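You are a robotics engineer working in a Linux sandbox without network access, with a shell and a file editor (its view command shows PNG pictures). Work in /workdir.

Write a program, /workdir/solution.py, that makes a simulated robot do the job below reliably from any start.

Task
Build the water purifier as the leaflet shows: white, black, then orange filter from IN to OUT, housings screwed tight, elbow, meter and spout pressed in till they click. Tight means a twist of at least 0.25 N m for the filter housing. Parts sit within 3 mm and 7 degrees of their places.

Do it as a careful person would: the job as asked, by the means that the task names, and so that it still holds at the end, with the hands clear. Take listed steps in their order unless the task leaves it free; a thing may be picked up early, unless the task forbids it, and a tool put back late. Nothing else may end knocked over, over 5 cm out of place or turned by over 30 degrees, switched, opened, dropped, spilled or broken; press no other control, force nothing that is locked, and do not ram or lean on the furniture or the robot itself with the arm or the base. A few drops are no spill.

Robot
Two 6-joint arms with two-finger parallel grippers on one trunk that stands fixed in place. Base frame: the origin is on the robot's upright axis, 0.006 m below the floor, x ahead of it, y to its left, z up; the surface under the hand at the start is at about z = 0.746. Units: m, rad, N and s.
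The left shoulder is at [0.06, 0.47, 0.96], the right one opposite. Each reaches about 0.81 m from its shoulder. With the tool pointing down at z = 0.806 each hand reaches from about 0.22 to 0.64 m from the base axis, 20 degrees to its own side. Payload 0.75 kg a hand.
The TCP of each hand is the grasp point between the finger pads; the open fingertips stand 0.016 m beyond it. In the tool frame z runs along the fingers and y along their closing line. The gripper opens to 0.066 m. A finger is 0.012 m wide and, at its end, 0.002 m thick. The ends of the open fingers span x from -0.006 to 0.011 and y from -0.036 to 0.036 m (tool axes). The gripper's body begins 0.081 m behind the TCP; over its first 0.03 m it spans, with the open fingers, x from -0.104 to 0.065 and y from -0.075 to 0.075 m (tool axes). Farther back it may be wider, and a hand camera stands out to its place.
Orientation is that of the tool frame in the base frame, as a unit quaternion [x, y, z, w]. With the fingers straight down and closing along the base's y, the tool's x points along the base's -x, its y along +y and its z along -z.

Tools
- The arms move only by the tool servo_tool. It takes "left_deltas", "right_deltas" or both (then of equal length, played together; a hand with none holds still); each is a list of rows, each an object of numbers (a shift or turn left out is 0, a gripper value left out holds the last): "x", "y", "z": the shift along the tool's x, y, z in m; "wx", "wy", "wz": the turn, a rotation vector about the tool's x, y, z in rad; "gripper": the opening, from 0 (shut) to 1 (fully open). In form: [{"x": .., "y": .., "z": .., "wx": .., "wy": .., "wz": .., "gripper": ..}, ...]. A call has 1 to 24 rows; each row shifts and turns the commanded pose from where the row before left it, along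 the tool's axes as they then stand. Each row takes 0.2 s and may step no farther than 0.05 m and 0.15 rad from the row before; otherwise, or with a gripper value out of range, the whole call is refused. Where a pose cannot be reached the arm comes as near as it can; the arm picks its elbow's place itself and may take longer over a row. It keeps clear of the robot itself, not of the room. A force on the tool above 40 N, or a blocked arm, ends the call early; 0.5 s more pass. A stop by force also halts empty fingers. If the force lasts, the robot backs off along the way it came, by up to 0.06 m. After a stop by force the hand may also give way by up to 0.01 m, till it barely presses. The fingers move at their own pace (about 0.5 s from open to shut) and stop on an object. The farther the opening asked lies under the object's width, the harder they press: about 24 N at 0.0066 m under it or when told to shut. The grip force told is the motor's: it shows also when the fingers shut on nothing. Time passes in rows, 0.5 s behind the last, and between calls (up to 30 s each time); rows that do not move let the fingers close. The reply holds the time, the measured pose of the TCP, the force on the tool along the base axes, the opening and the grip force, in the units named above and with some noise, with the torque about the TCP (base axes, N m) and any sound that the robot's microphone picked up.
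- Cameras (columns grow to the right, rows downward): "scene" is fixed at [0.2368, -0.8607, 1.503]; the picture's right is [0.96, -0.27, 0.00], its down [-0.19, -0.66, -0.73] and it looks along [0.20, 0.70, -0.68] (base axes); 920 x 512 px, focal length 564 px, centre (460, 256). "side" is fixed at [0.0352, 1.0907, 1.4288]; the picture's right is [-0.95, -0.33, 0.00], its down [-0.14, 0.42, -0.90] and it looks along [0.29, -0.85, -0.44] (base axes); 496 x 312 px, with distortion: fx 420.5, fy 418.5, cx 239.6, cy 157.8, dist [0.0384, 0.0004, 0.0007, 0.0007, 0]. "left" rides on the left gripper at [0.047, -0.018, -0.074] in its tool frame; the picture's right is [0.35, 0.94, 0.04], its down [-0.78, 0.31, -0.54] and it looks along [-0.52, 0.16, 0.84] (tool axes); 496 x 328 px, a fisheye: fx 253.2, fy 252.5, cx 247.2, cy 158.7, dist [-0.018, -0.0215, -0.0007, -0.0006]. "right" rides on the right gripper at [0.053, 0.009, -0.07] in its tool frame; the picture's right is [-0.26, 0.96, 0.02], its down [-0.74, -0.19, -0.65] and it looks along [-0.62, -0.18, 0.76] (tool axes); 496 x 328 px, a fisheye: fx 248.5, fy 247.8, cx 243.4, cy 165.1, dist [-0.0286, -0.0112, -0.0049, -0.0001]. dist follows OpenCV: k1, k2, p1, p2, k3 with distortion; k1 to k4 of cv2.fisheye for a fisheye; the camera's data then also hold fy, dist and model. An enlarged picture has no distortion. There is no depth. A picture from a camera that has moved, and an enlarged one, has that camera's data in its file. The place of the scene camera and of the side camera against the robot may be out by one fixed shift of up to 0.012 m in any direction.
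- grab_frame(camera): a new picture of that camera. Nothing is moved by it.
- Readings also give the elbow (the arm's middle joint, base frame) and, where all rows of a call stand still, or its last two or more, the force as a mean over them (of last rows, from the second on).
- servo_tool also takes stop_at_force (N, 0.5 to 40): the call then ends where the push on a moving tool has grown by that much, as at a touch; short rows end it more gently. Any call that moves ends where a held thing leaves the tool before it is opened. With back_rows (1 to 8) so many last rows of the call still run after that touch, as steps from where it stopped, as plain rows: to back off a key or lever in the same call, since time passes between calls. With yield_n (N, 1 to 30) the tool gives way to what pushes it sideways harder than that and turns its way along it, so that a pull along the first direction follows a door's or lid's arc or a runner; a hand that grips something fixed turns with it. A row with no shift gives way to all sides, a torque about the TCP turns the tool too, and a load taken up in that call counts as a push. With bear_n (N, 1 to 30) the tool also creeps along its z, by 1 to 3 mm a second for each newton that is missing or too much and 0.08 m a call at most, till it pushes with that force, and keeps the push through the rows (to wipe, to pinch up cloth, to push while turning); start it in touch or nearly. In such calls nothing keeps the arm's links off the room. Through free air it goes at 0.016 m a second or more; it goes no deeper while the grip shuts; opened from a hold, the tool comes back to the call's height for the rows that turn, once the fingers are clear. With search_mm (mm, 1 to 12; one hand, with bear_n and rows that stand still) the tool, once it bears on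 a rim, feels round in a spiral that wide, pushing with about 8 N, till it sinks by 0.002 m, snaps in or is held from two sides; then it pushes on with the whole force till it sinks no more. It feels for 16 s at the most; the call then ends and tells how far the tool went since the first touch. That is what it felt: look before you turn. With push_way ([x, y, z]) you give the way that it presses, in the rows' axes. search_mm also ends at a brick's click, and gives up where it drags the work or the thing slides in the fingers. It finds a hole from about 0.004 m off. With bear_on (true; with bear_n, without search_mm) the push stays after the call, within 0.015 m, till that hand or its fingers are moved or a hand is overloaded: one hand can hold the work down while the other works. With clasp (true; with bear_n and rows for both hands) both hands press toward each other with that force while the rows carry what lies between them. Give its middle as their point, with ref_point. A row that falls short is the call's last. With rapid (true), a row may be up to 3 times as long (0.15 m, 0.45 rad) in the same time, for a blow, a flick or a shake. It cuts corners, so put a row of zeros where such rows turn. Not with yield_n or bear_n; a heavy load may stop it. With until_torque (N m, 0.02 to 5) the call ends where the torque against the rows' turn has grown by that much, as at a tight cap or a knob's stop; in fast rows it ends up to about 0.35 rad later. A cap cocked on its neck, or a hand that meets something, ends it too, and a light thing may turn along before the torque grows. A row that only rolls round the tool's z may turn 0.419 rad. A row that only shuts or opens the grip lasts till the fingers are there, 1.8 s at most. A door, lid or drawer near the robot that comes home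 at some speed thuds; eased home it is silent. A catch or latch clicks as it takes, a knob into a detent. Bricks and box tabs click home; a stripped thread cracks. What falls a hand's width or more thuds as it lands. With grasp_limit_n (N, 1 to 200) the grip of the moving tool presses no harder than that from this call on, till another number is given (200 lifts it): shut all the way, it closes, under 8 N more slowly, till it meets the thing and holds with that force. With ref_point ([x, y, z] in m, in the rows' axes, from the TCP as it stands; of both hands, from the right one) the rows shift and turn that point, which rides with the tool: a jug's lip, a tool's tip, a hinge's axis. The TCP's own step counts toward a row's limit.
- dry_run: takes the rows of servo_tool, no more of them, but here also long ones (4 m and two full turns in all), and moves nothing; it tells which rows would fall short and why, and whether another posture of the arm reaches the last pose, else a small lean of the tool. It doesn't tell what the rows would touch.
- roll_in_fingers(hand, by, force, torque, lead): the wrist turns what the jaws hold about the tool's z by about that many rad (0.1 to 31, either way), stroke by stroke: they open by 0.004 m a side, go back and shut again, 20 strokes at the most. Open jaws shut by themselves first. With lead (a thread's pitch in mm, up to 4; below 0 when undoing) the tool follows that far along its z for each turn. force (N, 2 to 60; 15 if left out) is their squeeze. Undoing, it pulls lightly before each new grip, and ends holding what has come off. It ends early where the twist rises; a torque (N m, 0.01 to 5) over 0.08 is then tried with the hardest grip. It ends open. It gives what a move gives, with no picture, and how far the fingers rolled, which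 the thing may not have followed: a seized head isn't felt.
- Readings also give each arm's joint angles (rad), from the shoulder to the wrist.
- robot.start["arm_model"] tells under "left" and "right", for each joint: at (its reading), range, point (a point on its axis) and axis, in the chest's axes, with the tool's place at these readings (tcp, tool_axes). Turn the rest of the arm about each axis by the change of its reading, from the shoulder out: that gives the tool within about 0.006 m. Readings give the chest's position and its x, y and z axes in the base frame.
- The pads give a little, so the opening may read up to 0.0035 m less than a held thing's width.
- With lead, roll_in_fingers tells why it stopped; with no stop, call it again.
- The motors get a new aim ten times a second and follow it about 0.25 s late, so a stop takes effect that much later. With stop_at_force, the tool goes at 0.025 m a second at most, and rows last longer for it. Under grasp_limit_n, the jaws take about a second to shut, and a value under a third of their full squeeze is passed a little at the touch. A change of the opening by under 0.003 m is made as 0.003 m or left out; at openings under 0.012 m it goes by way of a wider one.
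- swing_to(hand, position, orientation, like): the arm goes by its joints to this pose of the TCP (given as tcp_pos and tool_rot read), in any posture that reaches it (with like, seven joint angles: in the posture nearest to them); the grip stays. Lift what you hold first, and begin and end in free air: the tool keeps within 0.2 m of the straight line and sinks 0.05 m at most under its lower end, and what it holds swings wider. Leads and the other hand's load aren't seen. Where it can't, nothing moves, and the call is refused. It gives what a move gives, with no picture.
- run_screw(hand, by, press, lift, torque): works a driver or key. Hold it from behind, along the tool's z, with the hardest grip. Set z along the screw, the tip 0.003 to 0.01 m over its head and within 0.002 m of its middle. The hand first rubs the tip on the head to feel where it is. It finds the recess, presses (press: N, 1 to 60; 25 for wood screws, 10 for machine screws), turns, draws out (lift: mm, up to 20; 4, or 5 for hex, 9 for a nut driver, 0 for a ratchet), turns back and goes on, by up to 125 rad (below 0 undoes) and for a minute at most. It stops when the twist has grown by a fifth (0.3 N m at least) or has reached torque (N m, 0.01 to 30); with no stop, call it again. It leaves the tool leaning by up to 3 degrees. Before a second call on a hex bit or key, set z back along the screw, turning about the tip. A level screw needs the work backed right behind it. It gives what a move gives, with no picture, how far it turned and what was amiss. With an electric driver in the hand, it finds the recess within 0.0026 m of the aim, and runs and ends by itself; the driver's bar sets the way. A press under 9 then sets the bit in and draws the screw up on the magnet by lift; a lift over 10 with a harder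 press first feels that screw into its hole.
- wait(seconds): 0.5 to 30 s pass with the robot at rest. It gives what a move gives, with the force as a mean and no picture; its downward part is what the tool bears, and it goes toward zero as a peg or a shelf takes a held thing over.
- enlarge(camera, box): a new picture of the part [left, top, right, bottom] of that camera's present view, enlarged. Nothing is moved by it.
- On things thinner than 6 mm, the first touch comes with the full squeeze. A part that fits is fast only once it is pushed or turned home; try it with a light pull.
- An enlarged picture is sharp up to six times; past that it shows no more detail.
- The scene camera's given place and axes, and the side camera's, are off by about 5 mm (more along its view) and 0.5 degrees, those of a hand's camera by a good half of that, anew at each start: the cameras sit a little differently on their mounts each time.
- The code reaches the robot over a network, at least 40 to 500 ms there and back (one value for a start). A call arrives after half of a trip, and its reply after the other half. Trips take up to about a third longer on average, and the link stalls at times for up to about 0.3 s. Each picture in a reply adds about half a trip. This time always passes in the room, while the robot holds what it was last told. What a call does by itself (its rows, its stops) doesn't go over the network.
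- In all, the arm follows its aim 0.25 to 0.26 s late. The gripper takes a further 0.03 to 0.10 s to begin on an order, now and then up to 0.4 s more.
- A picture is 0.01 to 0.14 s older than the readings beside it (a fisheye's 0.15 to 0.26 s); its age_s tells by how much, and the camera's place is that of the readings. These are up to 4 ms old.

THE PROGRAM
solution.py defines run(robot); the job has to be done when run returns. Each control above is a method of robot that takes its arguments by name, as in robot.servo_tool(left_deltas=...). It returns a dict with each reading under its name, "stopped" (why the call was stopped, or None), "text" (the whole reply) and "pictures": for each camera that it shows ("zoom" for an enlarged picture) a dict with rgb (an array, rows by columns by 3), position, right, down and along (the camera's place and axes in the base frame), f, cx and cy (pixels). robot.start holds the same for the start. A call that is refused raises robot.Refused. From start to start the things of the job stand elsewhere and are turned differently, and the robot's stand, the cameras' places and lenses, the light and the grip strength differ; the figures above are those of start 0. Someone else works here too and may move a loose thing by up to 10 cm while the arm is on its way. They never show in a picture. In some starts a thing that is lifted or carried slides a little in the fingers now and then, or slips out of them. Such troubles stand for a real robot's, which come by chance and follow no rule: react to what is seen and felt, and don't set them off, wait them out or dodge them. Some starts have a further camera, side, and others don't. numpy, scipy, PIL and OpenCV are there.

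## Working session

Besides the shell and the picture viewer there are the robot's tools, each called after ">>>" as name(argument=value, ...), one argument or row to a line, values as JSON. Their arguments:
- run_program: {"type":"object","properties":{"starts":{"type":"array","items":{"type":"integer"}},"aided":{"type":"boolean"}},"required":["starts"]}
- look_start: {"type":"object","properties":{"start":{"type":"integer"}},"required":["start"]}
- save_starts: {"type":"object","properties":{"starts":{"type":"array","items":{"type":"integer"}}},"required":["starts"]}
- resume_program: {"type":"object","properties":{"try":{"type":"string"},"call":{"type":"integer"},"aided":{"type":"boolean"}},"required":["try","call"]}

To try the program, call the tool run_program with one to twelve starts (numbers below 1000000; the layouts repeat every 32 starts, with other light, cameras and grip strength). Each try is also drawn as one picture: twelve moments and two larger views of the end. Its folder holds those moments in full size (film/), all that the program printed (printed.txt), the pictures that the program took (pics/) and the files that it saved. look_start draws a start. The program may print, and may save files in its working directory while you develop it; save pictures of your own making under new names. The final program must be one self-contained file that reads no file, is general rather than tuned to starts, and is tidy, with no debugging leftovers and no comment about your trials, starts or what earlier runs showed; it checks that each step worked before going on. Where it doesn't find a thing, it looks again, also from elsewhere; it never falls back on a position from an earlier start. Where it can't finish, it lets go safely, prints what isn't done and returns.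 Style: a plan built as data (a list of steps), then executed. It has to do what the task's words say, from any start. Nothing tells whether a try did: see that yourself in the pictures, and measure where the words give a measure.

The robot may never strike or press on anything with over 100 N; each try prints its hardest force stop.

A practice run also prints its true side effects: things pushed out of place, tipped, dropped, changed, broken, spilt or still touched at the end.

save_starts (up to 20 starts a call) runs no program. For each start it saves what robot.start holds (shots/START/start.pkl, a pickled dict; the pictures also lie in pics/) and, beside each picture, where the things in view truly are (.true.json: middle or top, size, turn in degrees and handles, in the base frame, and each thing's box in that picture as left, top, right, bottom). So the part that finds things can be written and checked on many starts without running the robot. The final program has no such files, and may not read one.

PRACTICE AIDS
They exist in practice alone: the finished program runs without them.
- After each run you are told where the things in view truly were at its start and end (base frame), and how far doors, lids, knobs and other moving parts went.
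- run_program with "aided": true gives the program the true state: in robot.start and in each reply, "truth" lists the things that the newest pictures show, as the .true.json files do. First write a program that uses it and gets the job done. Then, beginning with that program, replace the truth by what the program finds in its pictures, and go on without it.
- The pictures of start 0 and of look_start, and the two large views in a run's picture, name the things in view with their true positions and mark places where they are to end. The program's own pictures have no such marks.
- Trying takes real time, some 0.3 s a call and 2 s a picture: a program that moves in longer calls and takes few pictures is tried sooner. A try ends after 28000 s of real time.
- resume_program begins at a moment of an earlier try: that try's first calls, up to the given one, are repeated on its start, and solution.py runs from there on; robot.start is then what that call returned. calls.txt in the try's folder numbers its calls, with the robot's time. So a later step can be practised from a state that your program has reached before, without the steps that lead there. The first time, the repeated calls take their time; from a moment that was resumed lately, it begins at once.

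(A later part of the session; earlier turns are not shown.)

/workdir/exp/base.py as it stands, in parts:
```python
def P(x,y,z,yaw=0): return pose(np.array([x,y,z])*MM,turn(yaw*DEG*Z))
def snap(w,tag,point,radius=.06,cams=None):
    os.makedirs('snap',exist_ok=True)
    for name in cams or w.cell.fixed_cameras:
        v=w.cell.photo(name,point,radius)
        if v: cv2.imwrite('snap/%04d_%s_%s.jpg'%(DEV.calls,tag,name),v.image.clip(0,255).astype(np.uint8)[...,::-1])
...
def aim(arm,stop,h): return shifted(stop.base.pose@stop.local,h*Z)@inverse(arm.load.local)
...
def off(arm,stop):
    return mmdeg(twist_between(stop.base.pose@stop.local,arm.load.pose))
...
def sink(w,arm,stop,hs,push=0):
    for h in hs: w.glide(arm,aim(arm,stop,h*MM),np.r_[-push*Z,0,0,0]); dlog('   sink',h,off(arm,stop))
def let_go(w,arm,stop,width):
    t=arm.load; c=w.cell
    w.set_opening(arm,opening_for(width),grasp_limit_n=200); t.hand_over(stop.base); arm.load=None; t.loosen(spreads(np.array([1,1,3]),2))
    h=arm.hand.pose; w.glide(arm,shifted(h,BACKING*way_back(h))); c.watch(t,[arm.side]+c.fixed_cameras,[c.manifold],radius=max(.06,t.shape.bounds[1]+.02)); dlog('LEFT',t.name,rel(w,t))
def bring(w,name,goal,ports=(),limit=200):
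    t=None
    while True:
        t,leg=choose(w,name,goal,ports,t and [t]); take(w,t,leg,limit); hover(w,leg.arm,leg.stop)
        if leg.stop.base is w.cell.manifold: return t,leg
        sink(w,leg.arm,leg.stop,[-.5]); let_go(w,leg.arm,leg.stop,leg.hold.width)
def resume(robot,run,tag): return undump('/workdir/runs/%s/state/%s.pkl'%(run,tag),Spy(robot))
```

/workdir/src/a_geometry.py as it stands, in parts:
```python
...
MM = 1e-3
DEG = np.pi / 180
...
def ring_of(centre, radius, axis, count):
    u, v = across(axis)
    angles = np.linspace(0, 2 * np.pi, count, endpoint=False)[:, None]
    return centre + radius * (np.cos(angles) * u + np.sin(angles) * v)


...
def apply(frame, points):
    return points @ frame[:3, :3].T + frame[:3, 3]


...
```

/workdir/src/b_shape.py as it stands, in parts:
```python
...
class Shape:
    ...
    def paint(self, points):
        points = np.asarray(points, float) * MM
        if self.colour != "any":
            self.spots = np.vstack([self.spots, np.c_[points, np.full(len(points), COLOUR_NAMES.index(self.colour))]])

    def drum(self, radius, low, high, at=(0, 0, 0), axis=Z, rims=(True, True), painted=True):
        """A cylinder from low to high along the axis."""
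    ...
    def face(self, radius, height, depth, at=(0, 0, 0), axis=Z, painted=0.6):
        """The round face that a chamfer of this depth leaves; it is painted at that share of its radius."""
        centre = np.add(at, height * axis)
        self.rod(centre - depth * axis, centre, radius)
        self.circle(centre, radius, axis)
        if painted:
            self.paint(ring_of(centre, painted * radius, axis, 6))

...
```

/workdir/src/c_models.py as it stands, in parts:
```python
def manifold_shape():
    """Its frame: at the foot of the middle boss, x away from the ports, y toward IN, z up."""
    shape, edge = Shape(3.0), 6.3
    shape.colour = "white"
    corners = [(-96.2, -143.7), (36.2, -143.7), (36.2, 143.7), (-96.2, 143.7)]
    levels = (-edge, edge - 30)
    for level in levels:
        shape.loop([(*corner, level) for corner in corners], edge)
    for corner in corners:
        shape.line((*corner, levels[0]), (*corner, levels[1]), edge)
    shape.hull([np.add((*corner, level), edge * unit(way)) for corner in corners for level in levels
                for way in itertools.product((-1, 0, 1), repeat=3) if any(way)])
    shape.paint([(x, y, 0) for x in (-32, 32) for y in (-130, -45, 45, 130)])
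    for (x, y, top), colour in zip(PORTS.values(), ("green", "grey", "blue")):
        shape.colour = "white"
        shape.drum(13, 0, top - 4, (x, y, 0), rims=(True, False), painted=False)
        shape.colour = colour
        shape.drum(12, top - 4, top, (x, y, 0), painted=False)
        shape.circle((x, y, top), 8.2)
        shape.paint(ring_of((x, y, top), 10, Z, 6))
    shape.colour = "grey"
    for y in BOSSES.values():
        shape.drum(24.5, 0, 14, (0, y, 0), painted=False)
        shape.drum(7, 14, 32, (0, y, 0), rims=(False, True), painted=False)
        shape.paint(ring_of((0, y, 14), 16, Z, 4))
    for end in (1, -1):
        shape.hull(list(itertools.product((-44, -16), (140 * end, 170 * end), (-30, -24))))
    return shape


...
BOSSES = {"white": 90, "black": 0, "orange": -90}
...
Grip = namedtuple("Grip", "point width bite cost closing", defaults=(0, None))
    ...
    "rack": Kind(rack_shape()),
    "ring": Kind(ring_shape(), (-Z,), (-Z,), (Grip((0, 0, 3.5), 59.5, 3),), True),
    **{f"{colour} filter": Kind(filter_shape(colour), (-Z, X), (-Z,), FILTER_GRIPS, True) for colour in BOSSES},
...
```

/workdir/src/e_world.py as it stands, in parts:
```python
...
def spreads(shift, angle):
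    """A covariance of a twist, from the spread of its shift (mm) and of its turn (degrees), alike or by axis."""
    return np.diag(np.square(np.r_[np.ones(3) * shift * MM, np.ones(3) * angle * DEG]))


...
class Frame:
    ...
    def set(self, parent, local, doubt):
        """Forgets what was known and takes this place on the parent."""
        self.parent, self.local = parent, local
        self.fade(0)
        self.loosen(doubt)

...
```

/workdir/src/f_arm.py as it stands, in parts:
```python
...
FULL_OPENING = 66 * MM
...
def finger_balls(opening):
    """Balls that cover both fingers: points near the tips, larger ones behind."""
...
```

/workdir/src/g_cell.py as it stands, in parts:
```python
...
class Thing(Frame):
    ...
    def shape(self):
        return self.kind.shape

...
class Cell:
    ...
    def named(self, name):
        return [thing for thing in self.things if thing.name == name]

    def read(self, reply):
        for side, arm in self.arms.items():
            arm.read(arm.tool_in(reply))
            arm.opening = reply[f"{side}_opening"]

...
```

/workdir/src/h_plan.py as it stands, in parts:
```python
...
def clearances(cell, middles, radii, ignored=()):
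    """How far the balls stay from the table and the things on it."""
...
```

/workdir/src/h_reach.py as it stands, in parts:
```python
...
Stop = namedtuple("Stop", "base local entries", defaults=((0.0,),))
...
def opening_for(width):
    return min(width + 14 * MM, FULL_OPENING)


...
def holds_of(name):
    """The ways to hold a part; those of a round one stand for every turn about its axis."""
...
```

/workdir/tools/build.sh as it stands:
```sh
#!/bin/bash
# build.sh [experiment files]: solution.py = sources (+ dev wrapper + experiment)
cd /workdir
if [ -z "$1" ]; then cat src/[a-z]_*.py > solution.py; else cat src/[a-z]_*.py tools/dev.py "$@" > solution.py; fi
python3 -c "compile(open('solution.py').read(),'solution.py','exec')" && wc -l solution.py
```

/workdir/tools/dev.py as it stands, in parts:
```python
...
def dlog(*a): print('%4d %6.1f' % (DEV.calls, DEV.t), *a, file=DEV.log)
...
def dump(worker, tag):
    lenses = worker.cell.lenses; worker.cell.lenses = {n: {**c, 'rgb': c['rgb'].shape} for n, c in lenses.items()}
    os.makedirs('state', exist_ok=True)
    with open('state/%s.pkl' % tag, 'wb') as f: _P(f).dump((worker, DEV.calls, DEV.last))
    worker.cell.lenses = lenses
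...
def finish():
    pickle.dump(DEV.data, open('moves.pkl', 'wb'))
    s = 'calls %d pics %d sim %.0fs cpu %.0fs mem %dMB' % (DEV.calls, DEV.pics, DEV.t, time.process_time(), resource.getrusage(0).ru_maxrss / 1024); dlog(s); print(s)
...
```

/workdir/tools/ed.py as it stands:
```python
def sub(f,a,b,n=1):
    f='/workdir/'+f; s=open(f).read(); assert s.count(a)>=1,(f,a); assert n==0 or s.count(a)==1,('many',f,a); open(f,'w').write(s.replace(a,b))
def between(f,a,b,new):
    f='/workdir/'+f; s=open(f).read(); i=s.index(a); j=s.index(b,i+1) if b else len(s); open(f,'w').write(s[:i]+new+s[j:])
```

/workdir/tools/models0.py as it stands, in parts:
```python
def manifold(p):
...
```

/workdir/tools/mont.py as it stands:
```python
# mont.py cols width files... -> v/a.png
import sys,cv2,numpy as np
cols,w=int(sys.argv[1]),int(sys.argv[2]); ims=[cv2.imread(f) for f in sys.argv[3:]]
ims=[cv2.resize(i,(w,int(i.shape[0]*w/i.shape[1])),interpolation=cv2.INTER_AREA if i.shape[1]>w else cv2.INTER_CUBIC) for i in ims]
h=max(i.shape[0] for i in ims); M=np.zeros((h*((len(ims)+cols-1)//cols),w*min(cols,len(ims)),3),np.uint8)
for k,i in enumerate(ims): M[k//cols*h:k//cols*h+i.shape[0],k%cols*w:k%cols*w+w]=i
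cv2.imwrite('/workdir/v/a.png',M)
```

View /workdir/v/a.png

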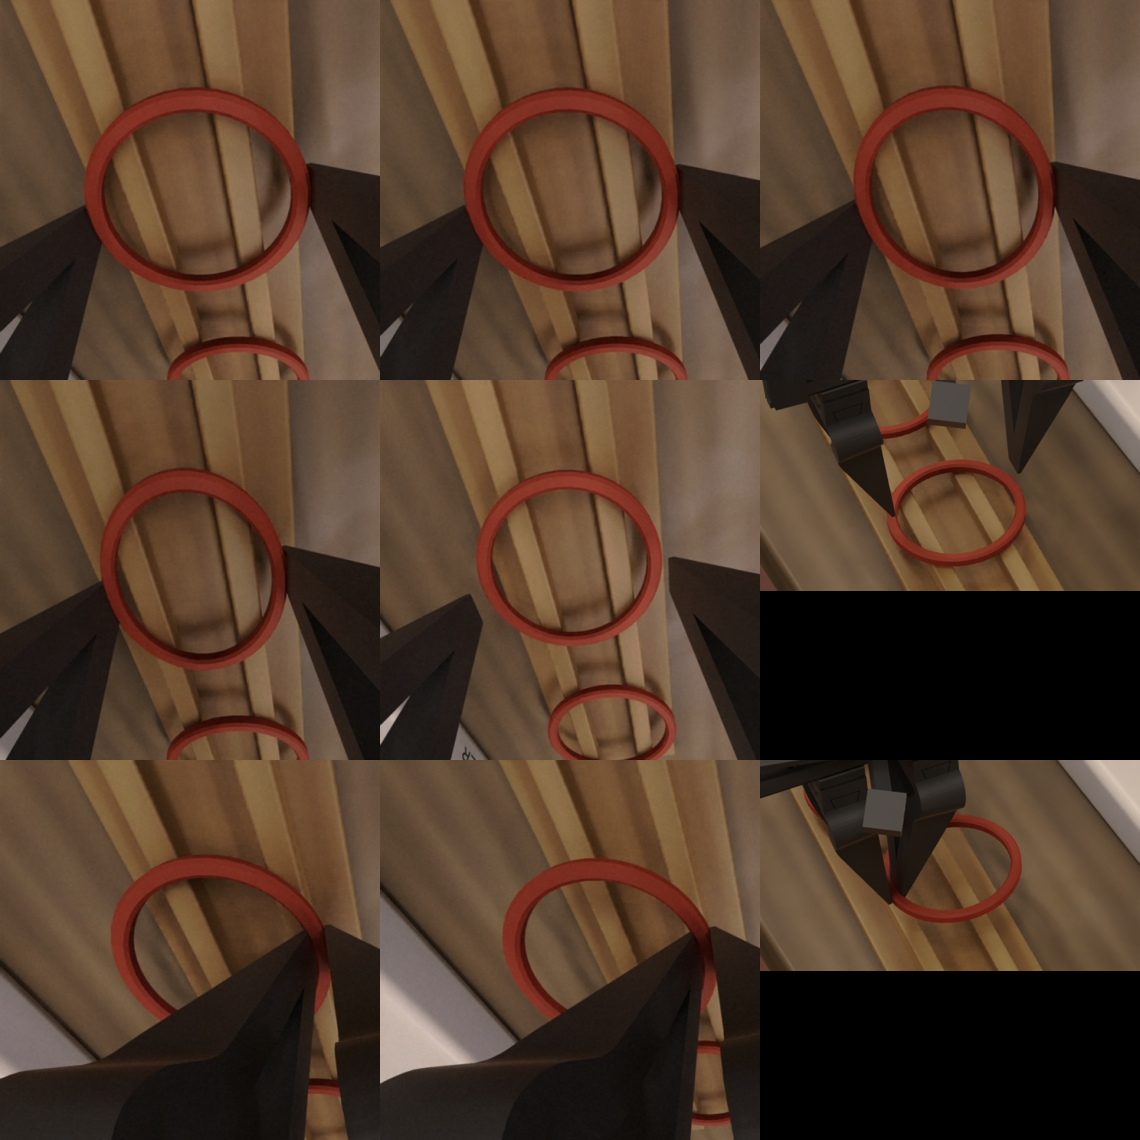

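```bash
cd /workdir
cat > /tmp/e.py <<'EOF'
exec(open('/workdir/tools/ed.py').read())
sub('src/c_models.py','(Grip((0, 0, 3.5), 59.5, 3),)','(Grip((0, 27.3, 2.5), 5, 2.5),)')
sub('src/h_reach.py','min(width + 14 * MM, FULL_OPENING)','min(width + 14 * MM, 3 * width, FULL_OPENING)')
sub('exp/base.py','def let_go(','''def tip_room(w,arm,hand):
    b=finger_balls(arm.opening); return clearances(w.cell,apply(hand,b[:,:3]),b[:,3],[arm.load]).min()
def let_go(''')
EOF
python3 /tmp/e.py
cat > exp/e1.py <<'EOF'
def run(robot):
    w=resume(robot,'008_start3','cal'); c=w.cell
    try:
        for y in BOSSES.values():
            goal=Stop(c.manifold,P(0,y,16))
            t,leg=bring(w,'ring',goal); arm=leg.arm
            room=tip_room(w,arm,aim(arm,leg.stop,.002)); dlog('room',room/MM)
            sink(w,arm,leg.stop,[2-room/MM+.5]); snap(w,'ring',t.middle,.045,cams=['scene',arm.side]); let_go(w,arm,leg.stop,leg.hold.width)
            snap(w,'after',t.middle,.045,cams=['scene',arm.side])
        dump(w,'rings')
    except Exception: traceback.print_exc()
    finish()
EOF
tools/build.sh exp/base.py exp/e1.py; python3 - <<'EOF'
exec(open('/workdir/tools/off.py').read())
print([(int(np.arccos(-h.frame[2,2])/DEG)) for h in holds_of('ring')])
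EOF
```

```text
1920 solution.py
[0, 0, 10, 10, 19, 19, 29, 29, 40, 70, 80, 100, 110, 140, 150, 150, 160, 160, 169, 169, 180, 180]
```

>>> resume_program(
  try="008_start3",
  call=88,
)

```text
start 3: the program ran to its end; ended at 265 s after 92 calls; force stops 0; side effects: none; picture: runs/011_start3/film.png
truly, at the start (base frame, m): sealing ring middle [0.323, -0.09, 0.765], turned -86.0 degrees; white filter middle [0.424, -0.435, 0.796], turned -17.0 degrees; filter plug middle [0.467, -0.328, 0.757], turned -79.0 degrees; sealing ring middle [0.324, -0.177, 0.765], turned 71.0 degrees; black filter middle [0.644, -0.181, 0.796], turned 19.0 degrees; filter plug middle [0.496, -0.297, 0.757], turned 31.0 degrees; sealing ring middle [0.327, -0.265, 0.765], turned 92.0 degrees; orange filter middle [0.576, -0.345, 0.796], turned -93.0 degrees; filter plug middle [0.668, -0.335, 0.757], turned 20.0 degrees; inlet strainer middle [0.585, -0.109, 0.757], turned -106.0 degrees; flow restrictor middle [0.604, -0.267, 0.757], turned -158.0 degrees; filter housing middle [0.374, 0.369, 0.778], turned 157.0 degrees; filter housing middle [0.6, 0.188, 0.778], turned 62.0 degrees; filter housing middle [0.452, 0.257, 0.778], turned 12.0 degrees; inlet elbow middle [0.492, 0.127, 0.758], turned 112.0 degrees; pressure meter middle [0.505, 0.364, 0.769], turned 4.0 degrees
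truly, at the end (base frame, m): sealing ring middle [0.494, -0.009, 0.781], turned -61.0 degrees; white filter middle [0.424, -0.435, 0.796], turned -17.0 degrees; filter plug middle [0.467, -0.328, 0.757], turned -79.0 degrees; sealing ring middle [0.517, -0.188, 0.781], turned 179.0 degrees; black filter middle [0.644, -0.181, 0.796], turned 19.0 degrees; filter plug middle [0.496, -0.297, 0.757], turned 31.0 degrees; sealing ring middle [0.506, -0.098, 0.781], turned 48.0 degrees; orange filter middle [0.576, -0.345, 0.796], turned -93.0 degrees; filter plug middle [0.668, -0.335, 0.757], turned 20.0 degrees; inlet strainer middle [0.585, -0.109, 0.757], turned -106.0 degrees; flow restrictor middle [0.604, -0.267, 0.757], turned -158.0 degrees; filter housing middle [0.374, 0.369, 0.778], turned 157.0 degrees; filter housing middle [0.6, 0.188, 0.778], turned 62.0 degrees; filter housing middle [0.452, 0.257, 0.778], turned 12.0 degrees; inlet elbow middle [0.492, 0.127, 0.758], turned 112.0 degrees; pressure meter middle [0.505, 0.364, 0.769], turned 4.0 degrees
calls 180 pics 42 sim 262s cpu 6s mem 133MB
```

```bash
cd /workdir && cut -c1-130 runs/011_start3/log.txt | grep -v ' move ' | head -90; python3 tools/mont.py 4 300 runs/011_start3/snap/*
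```

```text
  88    0.0 CHOSE ring 2.5 right tilt 20 [ 0. 90. 16.]
  92  154.6    see right ring True e0.65 c0.99 s0.75 [ 0.7  2.  -1.5 -0.  -0.2 -0.1]
  94  156.9    see right ring True e0.72 c0.99 s0.74 [ 0.2  0.7 -1.1  0.  -0.1 -0.1]
  98  163.0 closed 3.9 32.8 5.0
  99  164.7 lifted 3.9
 100  164.7    see right ring True e0.83 c0.83 s0.54 [ 0.   0.9 -0.3 -0.1 -0.7 -0.9]
 103  170.1    see right manifold False e0.77 c0.05 s0.55 [-0.   1.1  1.  -0.1 -0.1 -0.1]
 104  170.1    see right manifold None e0.65 c0.06 s0.24 [-0.   1.   1.  -0.  -0.1 -0.1]
 104  170.1    see right ring True e0.90 c0.88 s0.55 [-0.  -0.3  0.3 -1.  -0.1  0.2]
 105  170.1    see scene manifold True e0.92 c0.97 s0.18 [-0.   0.2  1.9 -0.   0.1 -0. ]
 105  170.1    see scene ring True e0.92 c0.76 s0.37 [ 0.9 -0.4 -0.1 -0.8  0.5 -0.5]
 106  170.1    see side manifold True e0.89 c0.62 s0.61 [-0.1 -0.1 -3.  -0.   0.1  0.1]
 106  170.1    see side ring True e0.98 c0.86 s0.56 [ 0.2 -0.4 -1.8  0.2  0.2 -0.5]
 107  174.3    off [-1.   0.7  8.6 -0.2  0.1 -0.1]
 108  175.6    off [-1.7  0.4  4.   0.1  0.3 -0.1]
 109  176.9    off [ 0.7  0.9  2.5  0.2 -0.2  0. ]
 109  176.9 room 1.5367489194455302
 110  178.3    sink 0.9632510805544698 [ 0.9  0.4  1.8  0.3 -0.2  0.1]
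 115  183.0    see right manifold True e0.94 c0.95 s0.16 [ 0.2  0.2  0.2 -0.  -0.2 -0.1]
 115  183.0    see right ring False e0.46 c0.39 s0.72 [-3.6  0.5  2.5 -0.1  0.7  0.2]
 116  183.0    see scene manifold True e0.87 c0.98 s0.39 [ 0.1  0.2  2.  -0.   0.  -0. ]
 116  183.0    see scene ring False e0.48 c0.07 s0.61 [-1.9  5.8  3.2 -2.6 -0.2  0.2]
 117  183.0    see side manifold True e0.88 c0.61 s0.69 [-0.1 -0.  -0.6 -0.   0.   0. ]
 117  183.0    see side ring False e0.57 c0.06 s0.60 [-2.8  8.9  2.7  0.9  1.5 -4. ]
 117  183.0 LEFT ring [ 3.8 84.6 16.9  0.   0.1]
 119  183.0 CHOSE ring 2.1 right tilt 0 [ 0.  0. 16.]
 122  191.4    see right ring True e0.82 c0.99 s0.89 [ 1.4  0.4 -0.9 -0.2 -0.2 -0.2]
 124  193.7    see right ring True e0.84 c0.99 s0.76 [-0.2 -0.1 -0.4 -0.  -0.2 -0.1]
 128  199.8 closed 3.9 33.3 5.0
 129  201.4 lifted 3.9
 130  201.4    see right ring True e0.90 c0.82 s0.55 [ 0.4 -0.7 -0.9 -0.2 -0.9  0.5]
 133  207.3    see right manifold True e0.86 c0.09 s0.40 [ 0.8 -0.1  0.6 -0.1  0.2  0. ]
 134  207.3    see right manifold True e0.85 c0.11 s0.24 [-0.  -0.1  0.1 -0.   0.1 -0. ]
 134  207.3    see right ring True e0.94 c0.80 s0.55 [ 0.   0.1 -0.  -0.1  0.1  0.1]
 135  207.3    see scene manifold True e0.88 c0.98 s0.29 [ 0.1  0.1  1.3 -0.   0.1 -0. ]
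 135  207.3    see scene ring True e0.89 c0.67 s0.46 [-0.1  0.  -0.1 -0.1  0.1 -0.2]
 136  207.3    see side manifold True e0.89 c0.86 s0.65 [-0.1 -0.  -0.3 -0.   0.   0. ]
 136  207.3    see side ring True e0.98 c0.92 s0.71 [-0.2 -0.2 -1.8  0.1  0.   0. ]
 137  211.6    off [-0.3 -1.   7.9 -0.2  0.   0. ]
 138  212.9    off [ 1.   0.2  6.   0.1 -0.2  0. ]
 139  214.2    off [ 0.1  0.7  1.9  0.1 -0.2 -0.1]
 139  214.2 room 4.163068963968922
 140  215.5    sink -1.6630689639689216 [-0.   0.8 -0.4  0.1 -0.1  0.1]
 145  220.1    see right manifold True e0.90 c0.92 s0.21 [ 0.1 -0.3  0.  -0.1  0.2  0.1]
 145  220.1    see right ring True e1.00 c0.91 s0.37 [-1.1 -9.1 12.3 -0.8 -0.5 -0.4]
 146  220.1    see scene manifold True e0.88 c0.96 s0.39 [ 0.1  0.1  1.2 -0.   0.  -0. ]
 146  220.1    see scene ring None 
 147  220.1    see side manifold True e0.89 c0.99 s0.77 [-0.   0.1 -0.6  0.   0.   0. ]
 147  220.1    see side ring None 
 147  220.1 LEFT ring [ 0.1  0.2  1.6  0.  -1.3]
 149  220.1 CHOSE ring 2.2 right tilt 0 [  0. -90.  16.]
 152  230.2    see right ring True e0.81 c0.98 s0.88 [-0.9  0.  -1.2 -0.1 -0.2 -0.1]
 154  232.6    see right ring True e0.88 c0.95 s0.76 [ 0.1 -0.4 -0.5 -0.  -0.1 -0.1]
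 158  238.7 closed 3.9 33.4 5.0
 159  240.4 lifted 3.9
 160  240.4    see right ring True e0.90 c0.83 s0.56 [ 0.1 -0.6 -1.1  0.4 -0.8  0.5]
 164  249.2    see right manifold None e0.79 c0.03 s0.44 [ 0.  -0.1  0.3 -0.1  0.2  0.1]
 165  249.2    see right manifold True e0.82 c0.89 s0.20 [ 0.1 -0.2  0.2 -0.1  0.1 -0. ]
 165  249.2    see right ring True e0.93 c0.72 s0.56 [ 0.1  0.1 -0.2 -0.3 -0.   0.1]
 166  249.2    see scene manifold True e0.91 c0.90 s0.20 [-0.2 -0.1  1.2 -0.  -0.1  0. ]
 166  249.2    see scene ring True e0.95 c0.52 s0.40 [-0.3 -0.1  0.1 -0.2  0.   0. ]
 167  249.2    see side manifold True e0.85 c0.81 s0.47 [-0.  -0.  -0.3 -0.  -0.   0. ]
 167  249.2    see side ring True e1.00 c0.92 s0.61 [ 0.1 -0.2 -0.9 -0.1 -0.   0.1]
 168  253.3    off [ 0.7  0.4  8.1  0.1 -0.2 -0.3]
 169  254.6    off [-0.5  1.1  5.2  0.2 -0.2 -0.1]
 170  255.9    off [-0.7  0.2  1.7 -0.1  0.1  0.2]
 170  255.9 room 3.2572063071918285
 171  257.1    sink -0.7572063071918285 [ 0.2 -0.3 -1.1 -0.2  0.2  0.1]
 176  261.8    see right manifold True e0.90 c0.92 s0.15 [-0.1 -0.2  0.1 -0.1  0.1  0. ]
 176  261.8    see right ring True e1.00 c0.90 s0.33 [-4.2 -8.2 12.3 -1.4 -1.2 -1. ]
 177  261.8    see scene manifold True e0.91 c0.91 s0.29 [-0.1 -0.   1.6 -0.  -0.  -0. ]
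 177  261.8    see scene ring None 
 178  261.8    see side manifold True e0.86 c0.76 s0.57 [ 0.  -0.1 -0.2  0.  -0.   0. ]
 178  261.8    see side ring True e1.00 c0.93 s0.36 [ 0.1  1.3  0.2 -1.3  0.1 -0.1]
 178  261.8 LEFT ring [  0.2 -90.3   0.1   0.1   0.1]
 180  261.8 calls 180 pics 42 sim 262s cpu 6s mem 133MB
```

View /workdir/v/a.png

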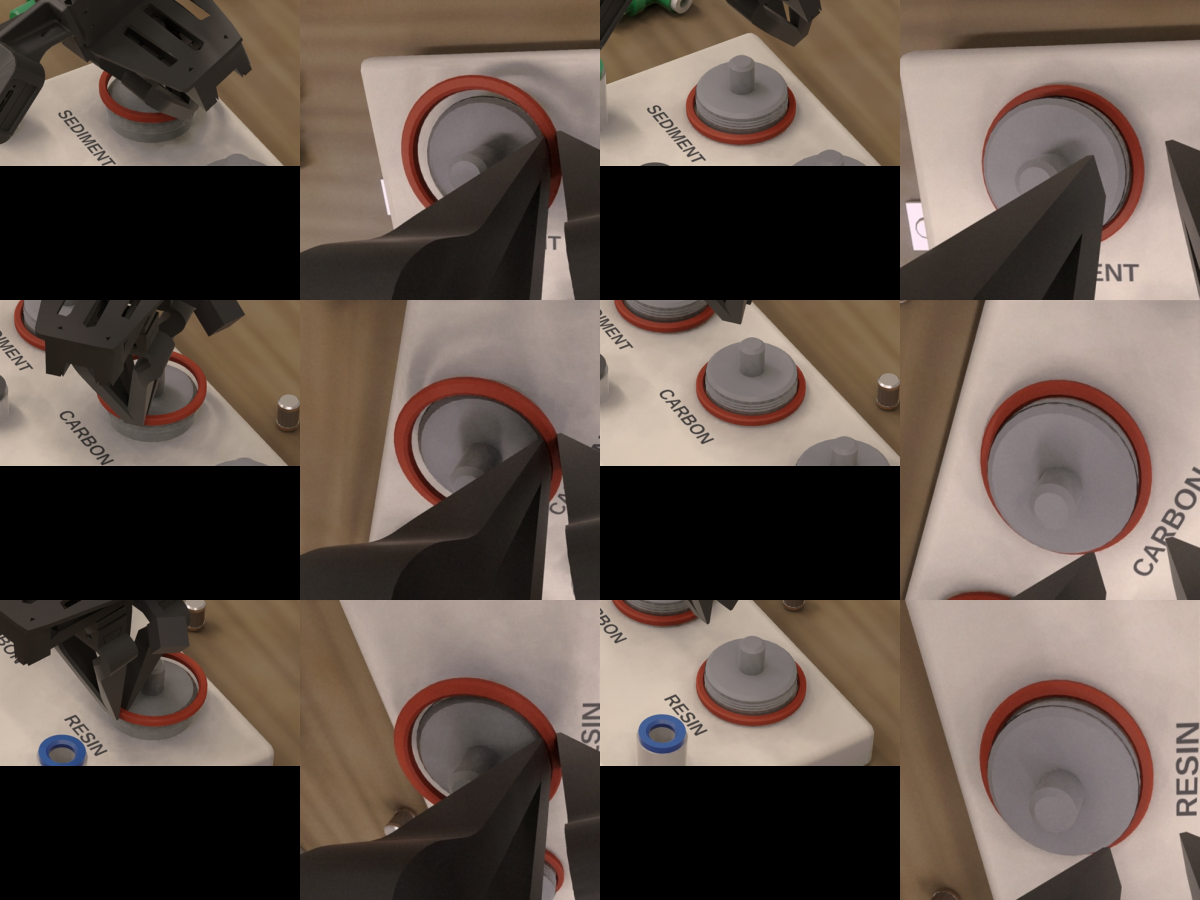

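```bash
cd /workdir
cat > /tmp/e.py <<'EOF'
exec(open('/workdir/tools/ed.py').read())
sub('src/c_models.py','''        shape.paint(ring_of((0, y, 14), 16, Z, 4))
''','')
EOF
python3 /tmp/e.py
cat > exp/e1.py <<'EOF'
def run(robot):
    w=resume(robot,'011_start3','rings'); c=w.cell
    for t in c.named('ring'): t.set(c.manifold,P(0,90*round(t.local[1,3]/.09),0),spreads(.3,.3))
    try:
        for col,y in BOSSES.items():
            t,leg=bring(w,col+' filter',Stop(c.manifold,P(0,y,14),(.018,))); arm=leg.arm
            sink(w,arm,leg.stop,[15,11,6,2,0,-2,-4]); snap(w,'filter',t.middle,.075,cams=['scene']); let_go(w,arm,leg.stop,leg.hold.width)
        dump(w,'filters')
        for col,y in BOSSES.items():
            t,leg=bring(w,'plug',Stop(c.manifold,P(0,y,101.5),(.0075,))); arm=leg.arm
            sink(w,arm,leg.stop,[5,2,-1,-3,-5]); snap(w,'plug',t.middle,.03,cams=['scene']); let_go(w,arm,leg.stop,leg.hold.width); snap(w,'plug',t.middle,.03,cams=['scene'])
        dump(w,'plugs')
    except Exception: traceback.print_exc()
    finish()
EOF
tools/build.sh exp/base.py exp/e1.py
```

```text
1921 solution.py
```

>>> resume_program(
  try="011_start3",
  call=180,
)

```text
start 3: the program ran to its end; ended at 403 s after 100 calls; force stops 0; side effects: none; picture: runs/012_start3/film.png
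truly, at the start (base frame, m): sealing ring middle [0.323, -0.09, 0.765], turned -86.0 degrees; white filter middle [0.424, -0.435, 0.796], turned -17.0 degrees; filter plug middle [0.467, -0.328, 0.757], turned -79.0 degrees; sealing ring middle [0.324, -0.177, 0.765], turned 71.0 degrees; black filter middle [0.644, -0.181, 0.796], turned 19.0 degrees; filter plug middle [0.496, -0.297, 0.757], turned 31.0 degrees; sealing ring middle [0.327, -0.265, 0.765], turned 92.0 degrees; orange filter middle [0.576, -0.345, 0.796], turned -93.0 degrees; filter plug middle [0.668, -0.335, 0.757], turned 20.0 degrees; inlet strainer middle [0.585, -0.109, 0.757], turned -106.0 degrees; flow restrictor middle [0.604, -0.267, 0.757], turned -158.0 degrees; filter housing middle [0.374, 0.369, 0.778], turned 157.0 degrees; filter housing middle [0.6, 0.188, 0.778], turned 62.0 degrees; filter housing middle [0.452, 0.257, 0.778], turned 12.0 degrees; inlet elbow middle [0.492, 0.127, 0.758], turned 112.0 degrees; pressure meter middle [0.505, 0.364, 0.769], turned 4.0 degrees
truly, at the end (base frame, m): sealing ring middle [0.494, -0.009, 0.781], turned -61.0 degrees; white filter middle [0.496, -0.008, 0.842], turned 144.0 degrees; filter plug middle [0.467, -0.328, 0.757], turned -79.0 degrees; sealing ring middle [0.517, -0.188, 0.781], turned 179.0 degrees; black filter middle [0.506, -0.098, 0.842], turned 96.0 degrees; filter plug middle [0.496, -0.297, 0.757], turned 31.0 degrees; sealing ring middle [0.506, -0.098, 0.781], turned 48.0 degrees; orange filter middle [0.517, -0.188, 0.842], turned -76.0 degrees; filter plug middle [0.668, -0.335, 0.757], turned 20.0 degrees; inlet strainer middle [0.585, -0.109, 0.757], turned -106.0 degrees; flow restrictor middle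 [0.604, -0.267, 0.757], turned -158.0 degrees; filter housing middle [0.374, 0.369, 0.778], turned 157.0 degrees; filter housing middle [0.6, 0.188, 0.778], turned 62.0 degrees; filter housing middle [0.452, 0.257, 0.778], turned 12.0 degrees; inlet elbow middle [0.492, 0.127, 0.758], turned 112.0 degrees; pressure meter middle [0.505, 0.364, 0.769], turned 4.0 degrees
Traceback (most recent call last):
  File "solution.py", line 1917, in run
    t,leg=bring(w,'plug',Stop(c.manifold,P(0,y,101.5),(.0075,))); arm=leg.arm
          ~~~~~^^^^^^^^^^^^^^^^^^^^^^^^^^^^^^^^^^^^^^^^^^^^^^^^^
  File "solution.py", line 1904, in bring
    t,leg=choose(w,name,goal,ports,t and [t]); take(w,t,leg,limit); hover(w,leg.arm,leg.stop)
          ~~~~~~^^^^^^^^^^^^^^^^^^^^^^^^^^^^^
  File "solution.py", line 1867, in choose
    dlog('CHOSE',name,'%.1f'%cost,leg.arm.side,'tilt %.0f'%(np.arccos(-(t.pose@leg.hold.frame)[2,2])/DEG),leg.stop.local[:3,3]/MM)
                                  ^^^^^^^
AttributeError: 'NoneType' object has no attribute 'arm'
calls 280 pics 33 sim 401s cpu 7s mem 135MB
```

```bash
cd /workdir && cut -c1-130 runs/012_start3/log.txt | grep -v ' move \|manifold True' | cut -c1-4,12- | head -150; python3 tools/mont.py 3 360 runs/012_start3/snap/*
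```

```text
 180 CHOSE white filter 2.1 right tilt 30 [ 0. 90. 14.]
 183    see right white filter True e0.73 c0.94 s1.00 [-1.  -1.3  1.1  0.   0.2  0. ]
 185    see right white filter True e0.73 c0.91 s1.00 [ 0.2  0.   1.2  0.1 -0.  -0. ]
 189 closed 36.8 33.1 38.5
 190 lifted 36.8
 191    see right white filter True e0.73 c0.92 s0.97 [-0.8  0.7  1.1 -0.3  0.4 -0.2]
 196    see right white filter True e0.67 c0.93 s0.97 [ 0.4 -0.6  0.6  0.2  0.2  0.1]
 197    see scene white filter True e0.79 c0.81 s0.33 [-0.7  0.4 -1.1 -0.8 -0.4  0.5]
 198    see side white filter True e0.96 c0.83 s0.54 [-0.1  0.7  1.2  0.5 -0.1 -0. ]
 199    off [-0.2  0.7 25.3  0.1 -0.2  0.1]
 200    off [-0.1  1.4 24.8  0.3 -0.2  0.2]
 201    off [ 0.7  0.  20.6 -0.   0.   0. ]
 202    sink 15 [ 0.1 -0.5 16.2 -0.   0.1 -0.2]
 203    sink 11 [ 0.8  1.3 16.3  0.4 -0.  -0.5]
 204    sink 6 [-0.1  1.8 11.1  0.4 -0.  -0.3]
 205    sink 2 [-0.1  1.9  6.5  0.3 -0.  -0. ]
 206    sink 0 [-0.   1.7  4.8  0.3 -0.1  0.1]
 207    sink -2 [ 0.8  2.2  2.1  0.5 -0.2 -0.4]
 208    sink -4 [ 0.9  2.7  2.1  0.7 -0.1 -0.5]
 212    see right white filter True e0.76 c0.94 s1.00 [ 0.3  0.8 -6.5 -0.8  0.9  0.1]
 213    see scene white filter True e0.75 c0.80 s0.66 [-1.8 -0.7 -0.2 -0.2 -0.7  0.7]
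 214    see side white filter True e0.96 c0.83 s1.00 [-0.1 -0.3 -0.5 -0.1  0.1  0. ]
 214 LEFT white filter [ 0.4 90.  16.4  0.4  0.8]
 214 CHOSE black filter 2.1 right tilt 30 [ 0.  0. 14.]
 217    see right black filter True e0.88 c0.94 s1.00 [ 0.7 -0.9  0.6  0.2  0.1  0.3]
 219    see right black filter True e0.87 c0.89 s1.00 [ 0.2 -0.6  0.7  0.   0.   0.1]
 223 closed 37.0 33.6 38.5
 224 lifted 37.0
 225    see right black filter True e0.81 c0.91 s0.94 [-1.  -0.   1.3  0.1 -0.   0.1]
 229    see right black filter True e0.86 c0.84 s0.94 [-0.  -0.1  0.3 -0.  -0.  -0. ]
 230    see scene black filter True e0.91 c0.79 s0.52 [-0.   0.   1.1  0.2  0.  -0. ]
 231    see side black filter True e0.92 c0.85 s0.72 [ 0.1 -0.   0.6 -0.1 -0.   0. ]
 232    off [ 0.3  0.1 26.  -0.2  0.  -0.2]
 233    off [ 0.4 -0.4 23.1 -0.2 -0.1 -0.2]
 234    off [-0.5  0.3 20.4  0.  -0.   0.2]
 235    sink 15 [ 0.4  0.4 16.2  0.1  0.1  0.1]
 236    sink 11 [ 0.1  0.5 12.8  0.3  0.1 -0.2]
 237    sink 6 [ 0.3  0.4  7.8  0.2  0.  -0.2]
 238    sink 2 [ 0.5  0.3  3.6  0.  -0.  -0.1]
 239    sink 0 [ 0.4  0.2  2.2 -0.  -0.1 -0.1]
 240    sink -2 [ 0.4  0.3  2.1  0.   0.  -0.2]
 241    sink -4 [ 0.6  0.8  2.   0.3  0.  -0.4]
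 245    see right black filter True e0.76 c0.89 s1.00 [ 0.6  4.5 -1.7 -0.3  0.1  0.1]
 246    see scene black filter True e0.83 c0.74 s0.88 [ 0.1  0.1  1.1  0.1  0.1 -0.1]
 247    see side black filter True e0.89 c0.83 s1.00 [ 0.2 -0.2  0.3  0.   0.  -0.1]
 247 LEFT black filter [ 0.5  0.6 16.  -0.1 -0.3]
 247 CHOSE orange filter 2.0 right tilt 0 [  0. -90.  14.]
 250    see right orange filter True e0.77 c0.86 s1.00 [-1.1 -0.8  1.6 -0.6 -0.  -0. ]
 252    see right orange filter True e0.81 c0.80 s1.00 [ 0.3 -0.2  1.7 -0.2 -0.   0. ]
 256 closed 37.0 33.0 38.5
 257 lifted 37.0
 258    see right orange filter True e0.76 c0.91 s0.95 [-0.4  0.1  1.7 -0.3  0.1  0.1]
 262    see right orange filter True e0.87 c0.80 s0.95 [ 0.2 -0.2  0.8 -0.1  0.1  0.1]
 263    see scene orange filter True e0.73 c0.92 s0.77 [ 0.2  0.2  0.8 -0.   0.2 -0.2]
 264    see side orange filter True e0.90 c0.76 s0.80 [ 0.1  0.  -0.4 -0.2  0.  -0. ]
 265    off [-0.5  0.6 25.9  0.1  0.1  0. ]
 266    off [-0.9  0.5 23.3  0.1  0.1  0.1]
 267    off [-0.4 -0.4 19.9  0.1  0.1 -0. ]
 268    sink 15 [ 0.   0.3 16.1  0.1  0.1 -0.1]
 269    sink 11 [ 0.4  1.2 14.   0.2 -0.1 -0.1]
 270    sink 6 [ 0.3  1.3  8.5  0.2 -0.1 -0. ]
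 271    sink 2 [ 0.3  1.   5.   0.2 -0.1  0.2]
 272    sink 0 [ 0.6  1.1  1.9  0.2 -0.2  0. ]
 273    sink -2 [ 0.7  1.1  1.8  0.2 -0.2  0. ]
 274    sink -4 [ 1.4  1.   1.6  0.3 -0.4  0.1]
 278    see right orange filter True e0.80 c0.77 s1.00 [ 0.8  4.5 -3.4 -0.8  0.2  0.2]
 279    see scene orange filter True e0.77 c0.84 s0.99 [ 0.2 -0.3  0.7 -0.   0.1 -0.2]
 280    see side orange filter True e0.89 c0.80 s1.00 [ 0.2  0.1  0.3 -0.1  0.  -0.1]
 280 LEFT orange filter [  0.6 -89.1  16.1  -0.2  -0.5]
 280 calls 280 pics 33 sim 401s cpu 7s mem 135MB
```

View /workdir/v/a.png

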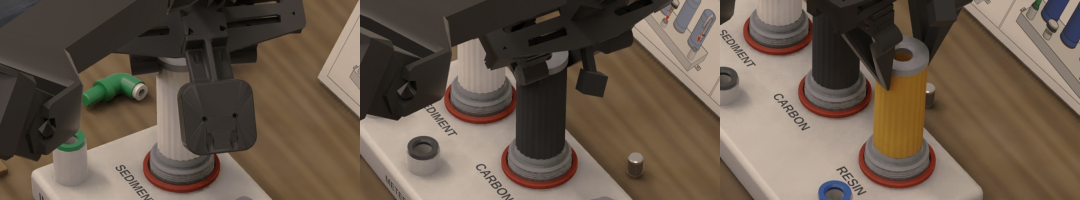

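```bash
cd /workdir
cat > /tmp/e.py <<'EOF'
exec(open('/workdir/tools/ed.py').read())
sub('src/c_models.py','''        shape.drum(7, 14, 32, (0, y, 0), rims=(False, True), painted=False)
''','''        shape.face(22.5, 16, 2, (0, y, 0), painted=0)
        shape.drum(7, 16, 32, (0, y, 0), rims=(False, True), painted=False)
''')
EOF
python3 /tmp/e.py
cat > exp/e1.py <<'EOF'
def run(robot):
    w=resume(robot,'012_start3','filters'); c=w.cell
    try:
        for col,y in BOSSES.items():
            t,leg=bring(w,'plug',Stop(c.manifold,P(0,y,103.5),(.0075,))); arm=leg.arm
            sink(w,arm,leg.stop,[5,2,-1,-3,-5]); snap(w,'plug',t.middle,.03,cams=['scene']); let_go(w,arm,leg.stop,leg.hold.width); snap(w,'plug',t.middle,.03,cams=['scene'])
        dump(w,'plugs')
        t,leg=bring(w,'housing',Stop(c.manifold,P(0,-90,10),(.11,.006))); arm=leg.arm
        sink(w,arm,leg.stop,[4,0,-3,-6,-9]); snap(w,'housing',apply(c.manifold.pose,np.array([0,-.09,.01])),.04)
        dump(w,'housing')
    except Exception: traceback.print_exc()
    finish()
EOF
tools/build.sh exp/base.py exp/e1.py
```

```text
1920 solution.py
```

>>> resume_program(
  try="012_start3",
  call=280,
)

```text
start 3: the program ran to its end; ended at 649 s after 144 calls; force stops 0; side effects: none; picture: runs/013_start3/film.png
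truly, at the start (base frame, m): sealing ring middle [0.323, -0.09, 0.765], turned -86.0 degrees; white filter middle [0.424, -0.435, 0.796], turned -17.0 degrees; filter plug middle [0.467, -0.328, 0.757], turned -79.0 degrees; sealing ring middle [0.324, -0.177, 0.765], turned 71.0 degrees; black filter middle [0.644, -0.181, 0.796], turned 19.0 degrees; filter plug middle [0.496, -0.297, 0.757], turned 31.0 degrees; sealing ring middle [0.327, -0.265, 0.765], turned 92.0 degrees; orange filter middle [0.576, -0.345, 0.796], turned -93.0 degrees; filter plug middle [0.668, -0.335, 0.757], turned 20.0 degrees; inlet strainer middle [0.585, -0.109, 0.757], turned -106.0 degrees; flow restrictor middle [0.604, -0.267, 0.757], turned -158.0 degrees; filter housing middle [0.374, 0.369, 0.778], turned 157.0 degrees; filter housing middle [0.6, 0.188, 0.778], turned 62.0 degrees; filter housing middle [0.452, 0.257, 0.778], turned 12.0 degrees; inlet elbow middle [0.492, 0.127, 0.758], turned 112.0 degrees; pressure meter middle [0.505, 0.364, 0.769], turned 4.0 degrees
truly, at the end (base frame, m): sealing ring middle [0.494, -0.009, 0.781], turned -61.0 degrees; white filter middle [0.496, -0.008, 0.842], turned 140.0 degrees; filter plug middle [0.496, -0.008, 0.893], turned -130.0 degrees; sealing ring middle [0.517, -0.188, 0.781], turned 179.0 degrees; black filter middle [0.507, -0.098, 0.842], turned 97.0 degrees; filter plug middle [0.508, -0.097, 0.891], turned 54.0 degrees; sealing ring middle [0.506, -0.098, 0.781], turned 48.0 degrees; orange filter middle [0.518, -0.188, 0.842], turned -76.0 degrees; filter plug middle [0.52, -0.188, 0.893], turned 88.0 degrees; inlet strainer middle [0.585, -0.109, 0.757], turned -106.0 degrees; flow restrictor middle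 [0.604, -0.267, 0.757], turned -158.0 degrees; filter housing middle [0.374, 0.369, 0.778], turned 157.0 degrees; filter housing middle [0.6, 0.188, 0.778], turned 62.0 degrees; filter housing middle [0.346, -0.004, 0.81], turned 50.0 degrees; inlet elbow middle [0.492, 0.127, 0.758], turned 112.0 degrees; pressure meter middle [0.505, 0.364, 0.769], turned 4.0 degrees
Traceback (most recent call last):
  File "solution.py", line 1916, in run
    t,leg=bring(w,'housing',Stop(c.manifold,P(0,-90,10),(.11,.006))); arm=leg.arm
          ~~~~~^^^^^^^^^^^^^^^^^^^^^^^^^^^^^^^^^^^^^^^^^^^^^^^^^^^^^
  File "solution.py", line 1905, in bring
    t,leg=choose(w,name,goal,ports,t and [t]); take(w,t,leg,limit); hover(w,leg.arm,leg.stop)
                                               ~~~~^^^^^^^^^^^^^^^
  File "solution.py", line 1880, in take
    w.glide(arm,shifted(arm.hand.pose,.035*Z)); dlog('lifted',arm.opening/MM); c.watch(t,[arm.side])
    ~~~~~~~^^^^^^^^^^^^^^^^^^^^^^^^^^^^^^^^^^^
  File "solution.py", line 1713, in glide
    return self.follow(arm, path[1:], push, **options)
           ~~~~~~~~~~~^^^^^^^^^^^^^^^^^^^^^^^^^^^^^^^^
  File "solution.py", line 1798, in <lambda>
    old = getattr(cls, name); setattr(cls, name, lambda *a, **k: f(old, *a, **k)); return f
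                                                                 ~^^^^^^^^^^^^^^
  File "solution.py", line 1823, in _
    q0 = arm.joints.read.copy(); off = arm.joints.offsets.copy(); r = old(w, arm, path, push, **k); s = arm.side
                                                                      ~~~^^^^^^^^^^^^^^^^^^^^^^^^^
  File "solution.py", line 1702, in follow
    raise Trouble(f"the {arm.side} arm was stopped: {reply['stopped']}")
<run_path>.Trouble: the right arm was stopped: stopped in row 4 (right hand): the held thing left the tool; the commanded pose is now the measured one
calls 424 pics 45 sim 649s cpu 6s mem 135MB
```

```bash
cd /workdir && cut -c1-130 runs/013_start3/log.txt | grep -v ' move \|manifold True' | grep -v 'see.*True e0.[789]' | cut -c1-4,12- | head -150; python3 tools/mont.py 3 360 runs/013_start3/snap/*
```

```text
 280 CHOSE plug 2.3 right tilt 30 [  0.   90.  103.5]
 290 closed 22.3 33.0 24.0
 291 lifted 22.3
 297    see right manifold None e0.51 c0.05 s0.40 [-0.1  0.   0.1 -0.1 -0.1 -0.1]
 298    see right plug True e1.00 c0.68 s0.58 [ 0.6 -0.9  3.9  0.1  0.6  0. ]
 299    see scene plug True e0.56 c0.82 s0.36 [-0.5  0.7  1.   1.8 -1.3  1.5]
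 301    off [ 0.6 -1.2 15.6 -0.2 -0.1 -0.1]
 302    off [ 0.1 -0.  13.3  0.  -0.1 -0.1]
 303    off [-0.3 -0.1  9.9  0.1 -0.  -0.1]
 304    sink 5 [-0.4  0.7  6.   0.2 -0.   0.1]
 305    sink 2 [ 0.4  1.   5.8  0.2 -0.4  0.1]
 306    sink -1 [ 1.2  1.9  4.   0.4 -0.7  0.4]
 307    sink -3 [ 1.2  1.9  3.6  0.4 -0.7  0.4]
 308    sink -5 [ 1.2  1.9  3.6  0.4 -0.7  0.4]
 312    see right plug True e1.00 c0.67 s1.00 [-0.9 -0.6 -8.1 -1.3  1.   0.3]
 314    see side plug True e1.00 c0.58 s0.75 [-0.  -0.4 -0.2 -0.1  0.  -0. ]
 314 LEFT plug [  1.3  90.6 106.3   0.4   1. ]
 315 CHOSE plug 2.1 right tilt 10 [  0.    0.  103.5]
 326 closed 22.3 32.4 24.0
 327 lifted 22.3
 328    see right plug True e1.00 c0.82 s0.67 [ 1.1 -1.1  0.5  0.4 -0.   0.1]
 335    off [-0.1  0.4 15.   0.2  0.   0.2]
 336    off [ 0.  -0.2 10.4 -0.1  0.1 -0.2]
 337    off [ 0.6  0.2 10.3  0.1 -0.1 -0.2]
 338    sink 5 [ 1.   0.5  6.5  0.1 -0.1 -0.3]
 339    sink 2 [ 1.1  0.6  4.6  0.2 -0.  -0.3]
 340    sink -1 [ 1.3  1.2  2.5  0.3 -0.4 -0.1]
 341    sink -3 [ 1.4  1.2  1.1  0.3 -0.4 -0.1]
 342    sink -5 [ 1.8  1.6  1.1  0.4 -0.6 -0.1]
 347    see scene plug True e1.00 c0.83 s0.82 [ 0.  -1.1 -0.4  0.6  0.1 -0.1]
 348 LEFT plug [  2.    0.7 104.5  -0.4   0.3]
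 349 CHOSE plug 2.3 right tilt 30 [  0.  -90.  103.5]
 359 closed 22.3 32.8 24.0
 360 lifted 22.3
 367    see right plug True e1.00 c0.58 s0.62 [ 0.2  0.   1.  -0.4  0.5  0.1]
 368    off [ 0.9 -1.6 14.5 -0.2 -0.1 -0.2]
 369    off [ 0.9 -2.  12.6 -0.2 -0.1 -0.3]
 370    off [ 1.1 -0.5 10.3 -0.1 -0.2 -0.4]
 371    sink 5 [-0.2  0.5  5.4 -0.   0.2  0.3]
 372    sink 2 [0.6 1.  4.7 0.1 0.  0.2]
 373    sink -1 [ 1.1  1.4  4.7  0.3 -0.3  0.2]
 374    sink -3 [ 2.   2.2  4.5  0.5 -0.4  0.2]
 375    sink -5 [ 1.9  2.6  2.5  0.5 -0.4  0.2]
 379    see right plug True e1.00 c0.65 s1.00 [ 2.   0.4 -3.1  0.2  0.1  0. ]
 380 LEFT plug [  3.9 -91.1 105.9  -0.1  -2.2]
 381 CHOSE housing 4.2 left tilt 40 [342.5  -2.7   0. ]
 393 closed 58.2 33.4 58.6
 394 lifted 58.2
 403    off [-0.4  0.4  7.8 -0.   0.1 -0.1]
 404    off [-0.3  0.7  4.6  0.1  0.1 -0.2]
 405    off [ 0.1  0.9  2.1  0.2  0.1 -0.3]
 406    sink -0.5 [ 0.2  0.7  0.7  0.3  0.1 -0.2]
 411 LEFT housing [-146.9  113.2  -30.3    0.1    0.1]
 411 CHOSE housing 2.0 right tilt 10 [  0. -90.  10.]
 423 closed 58.2 32.9 58.6
 424 STOPPED stopped in row 4 (right hand): the held thing left the tool; the commanded pose is now the measured one
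 424 calls 424 pics 45 sim 649s cpu 6s mem 135MB
```

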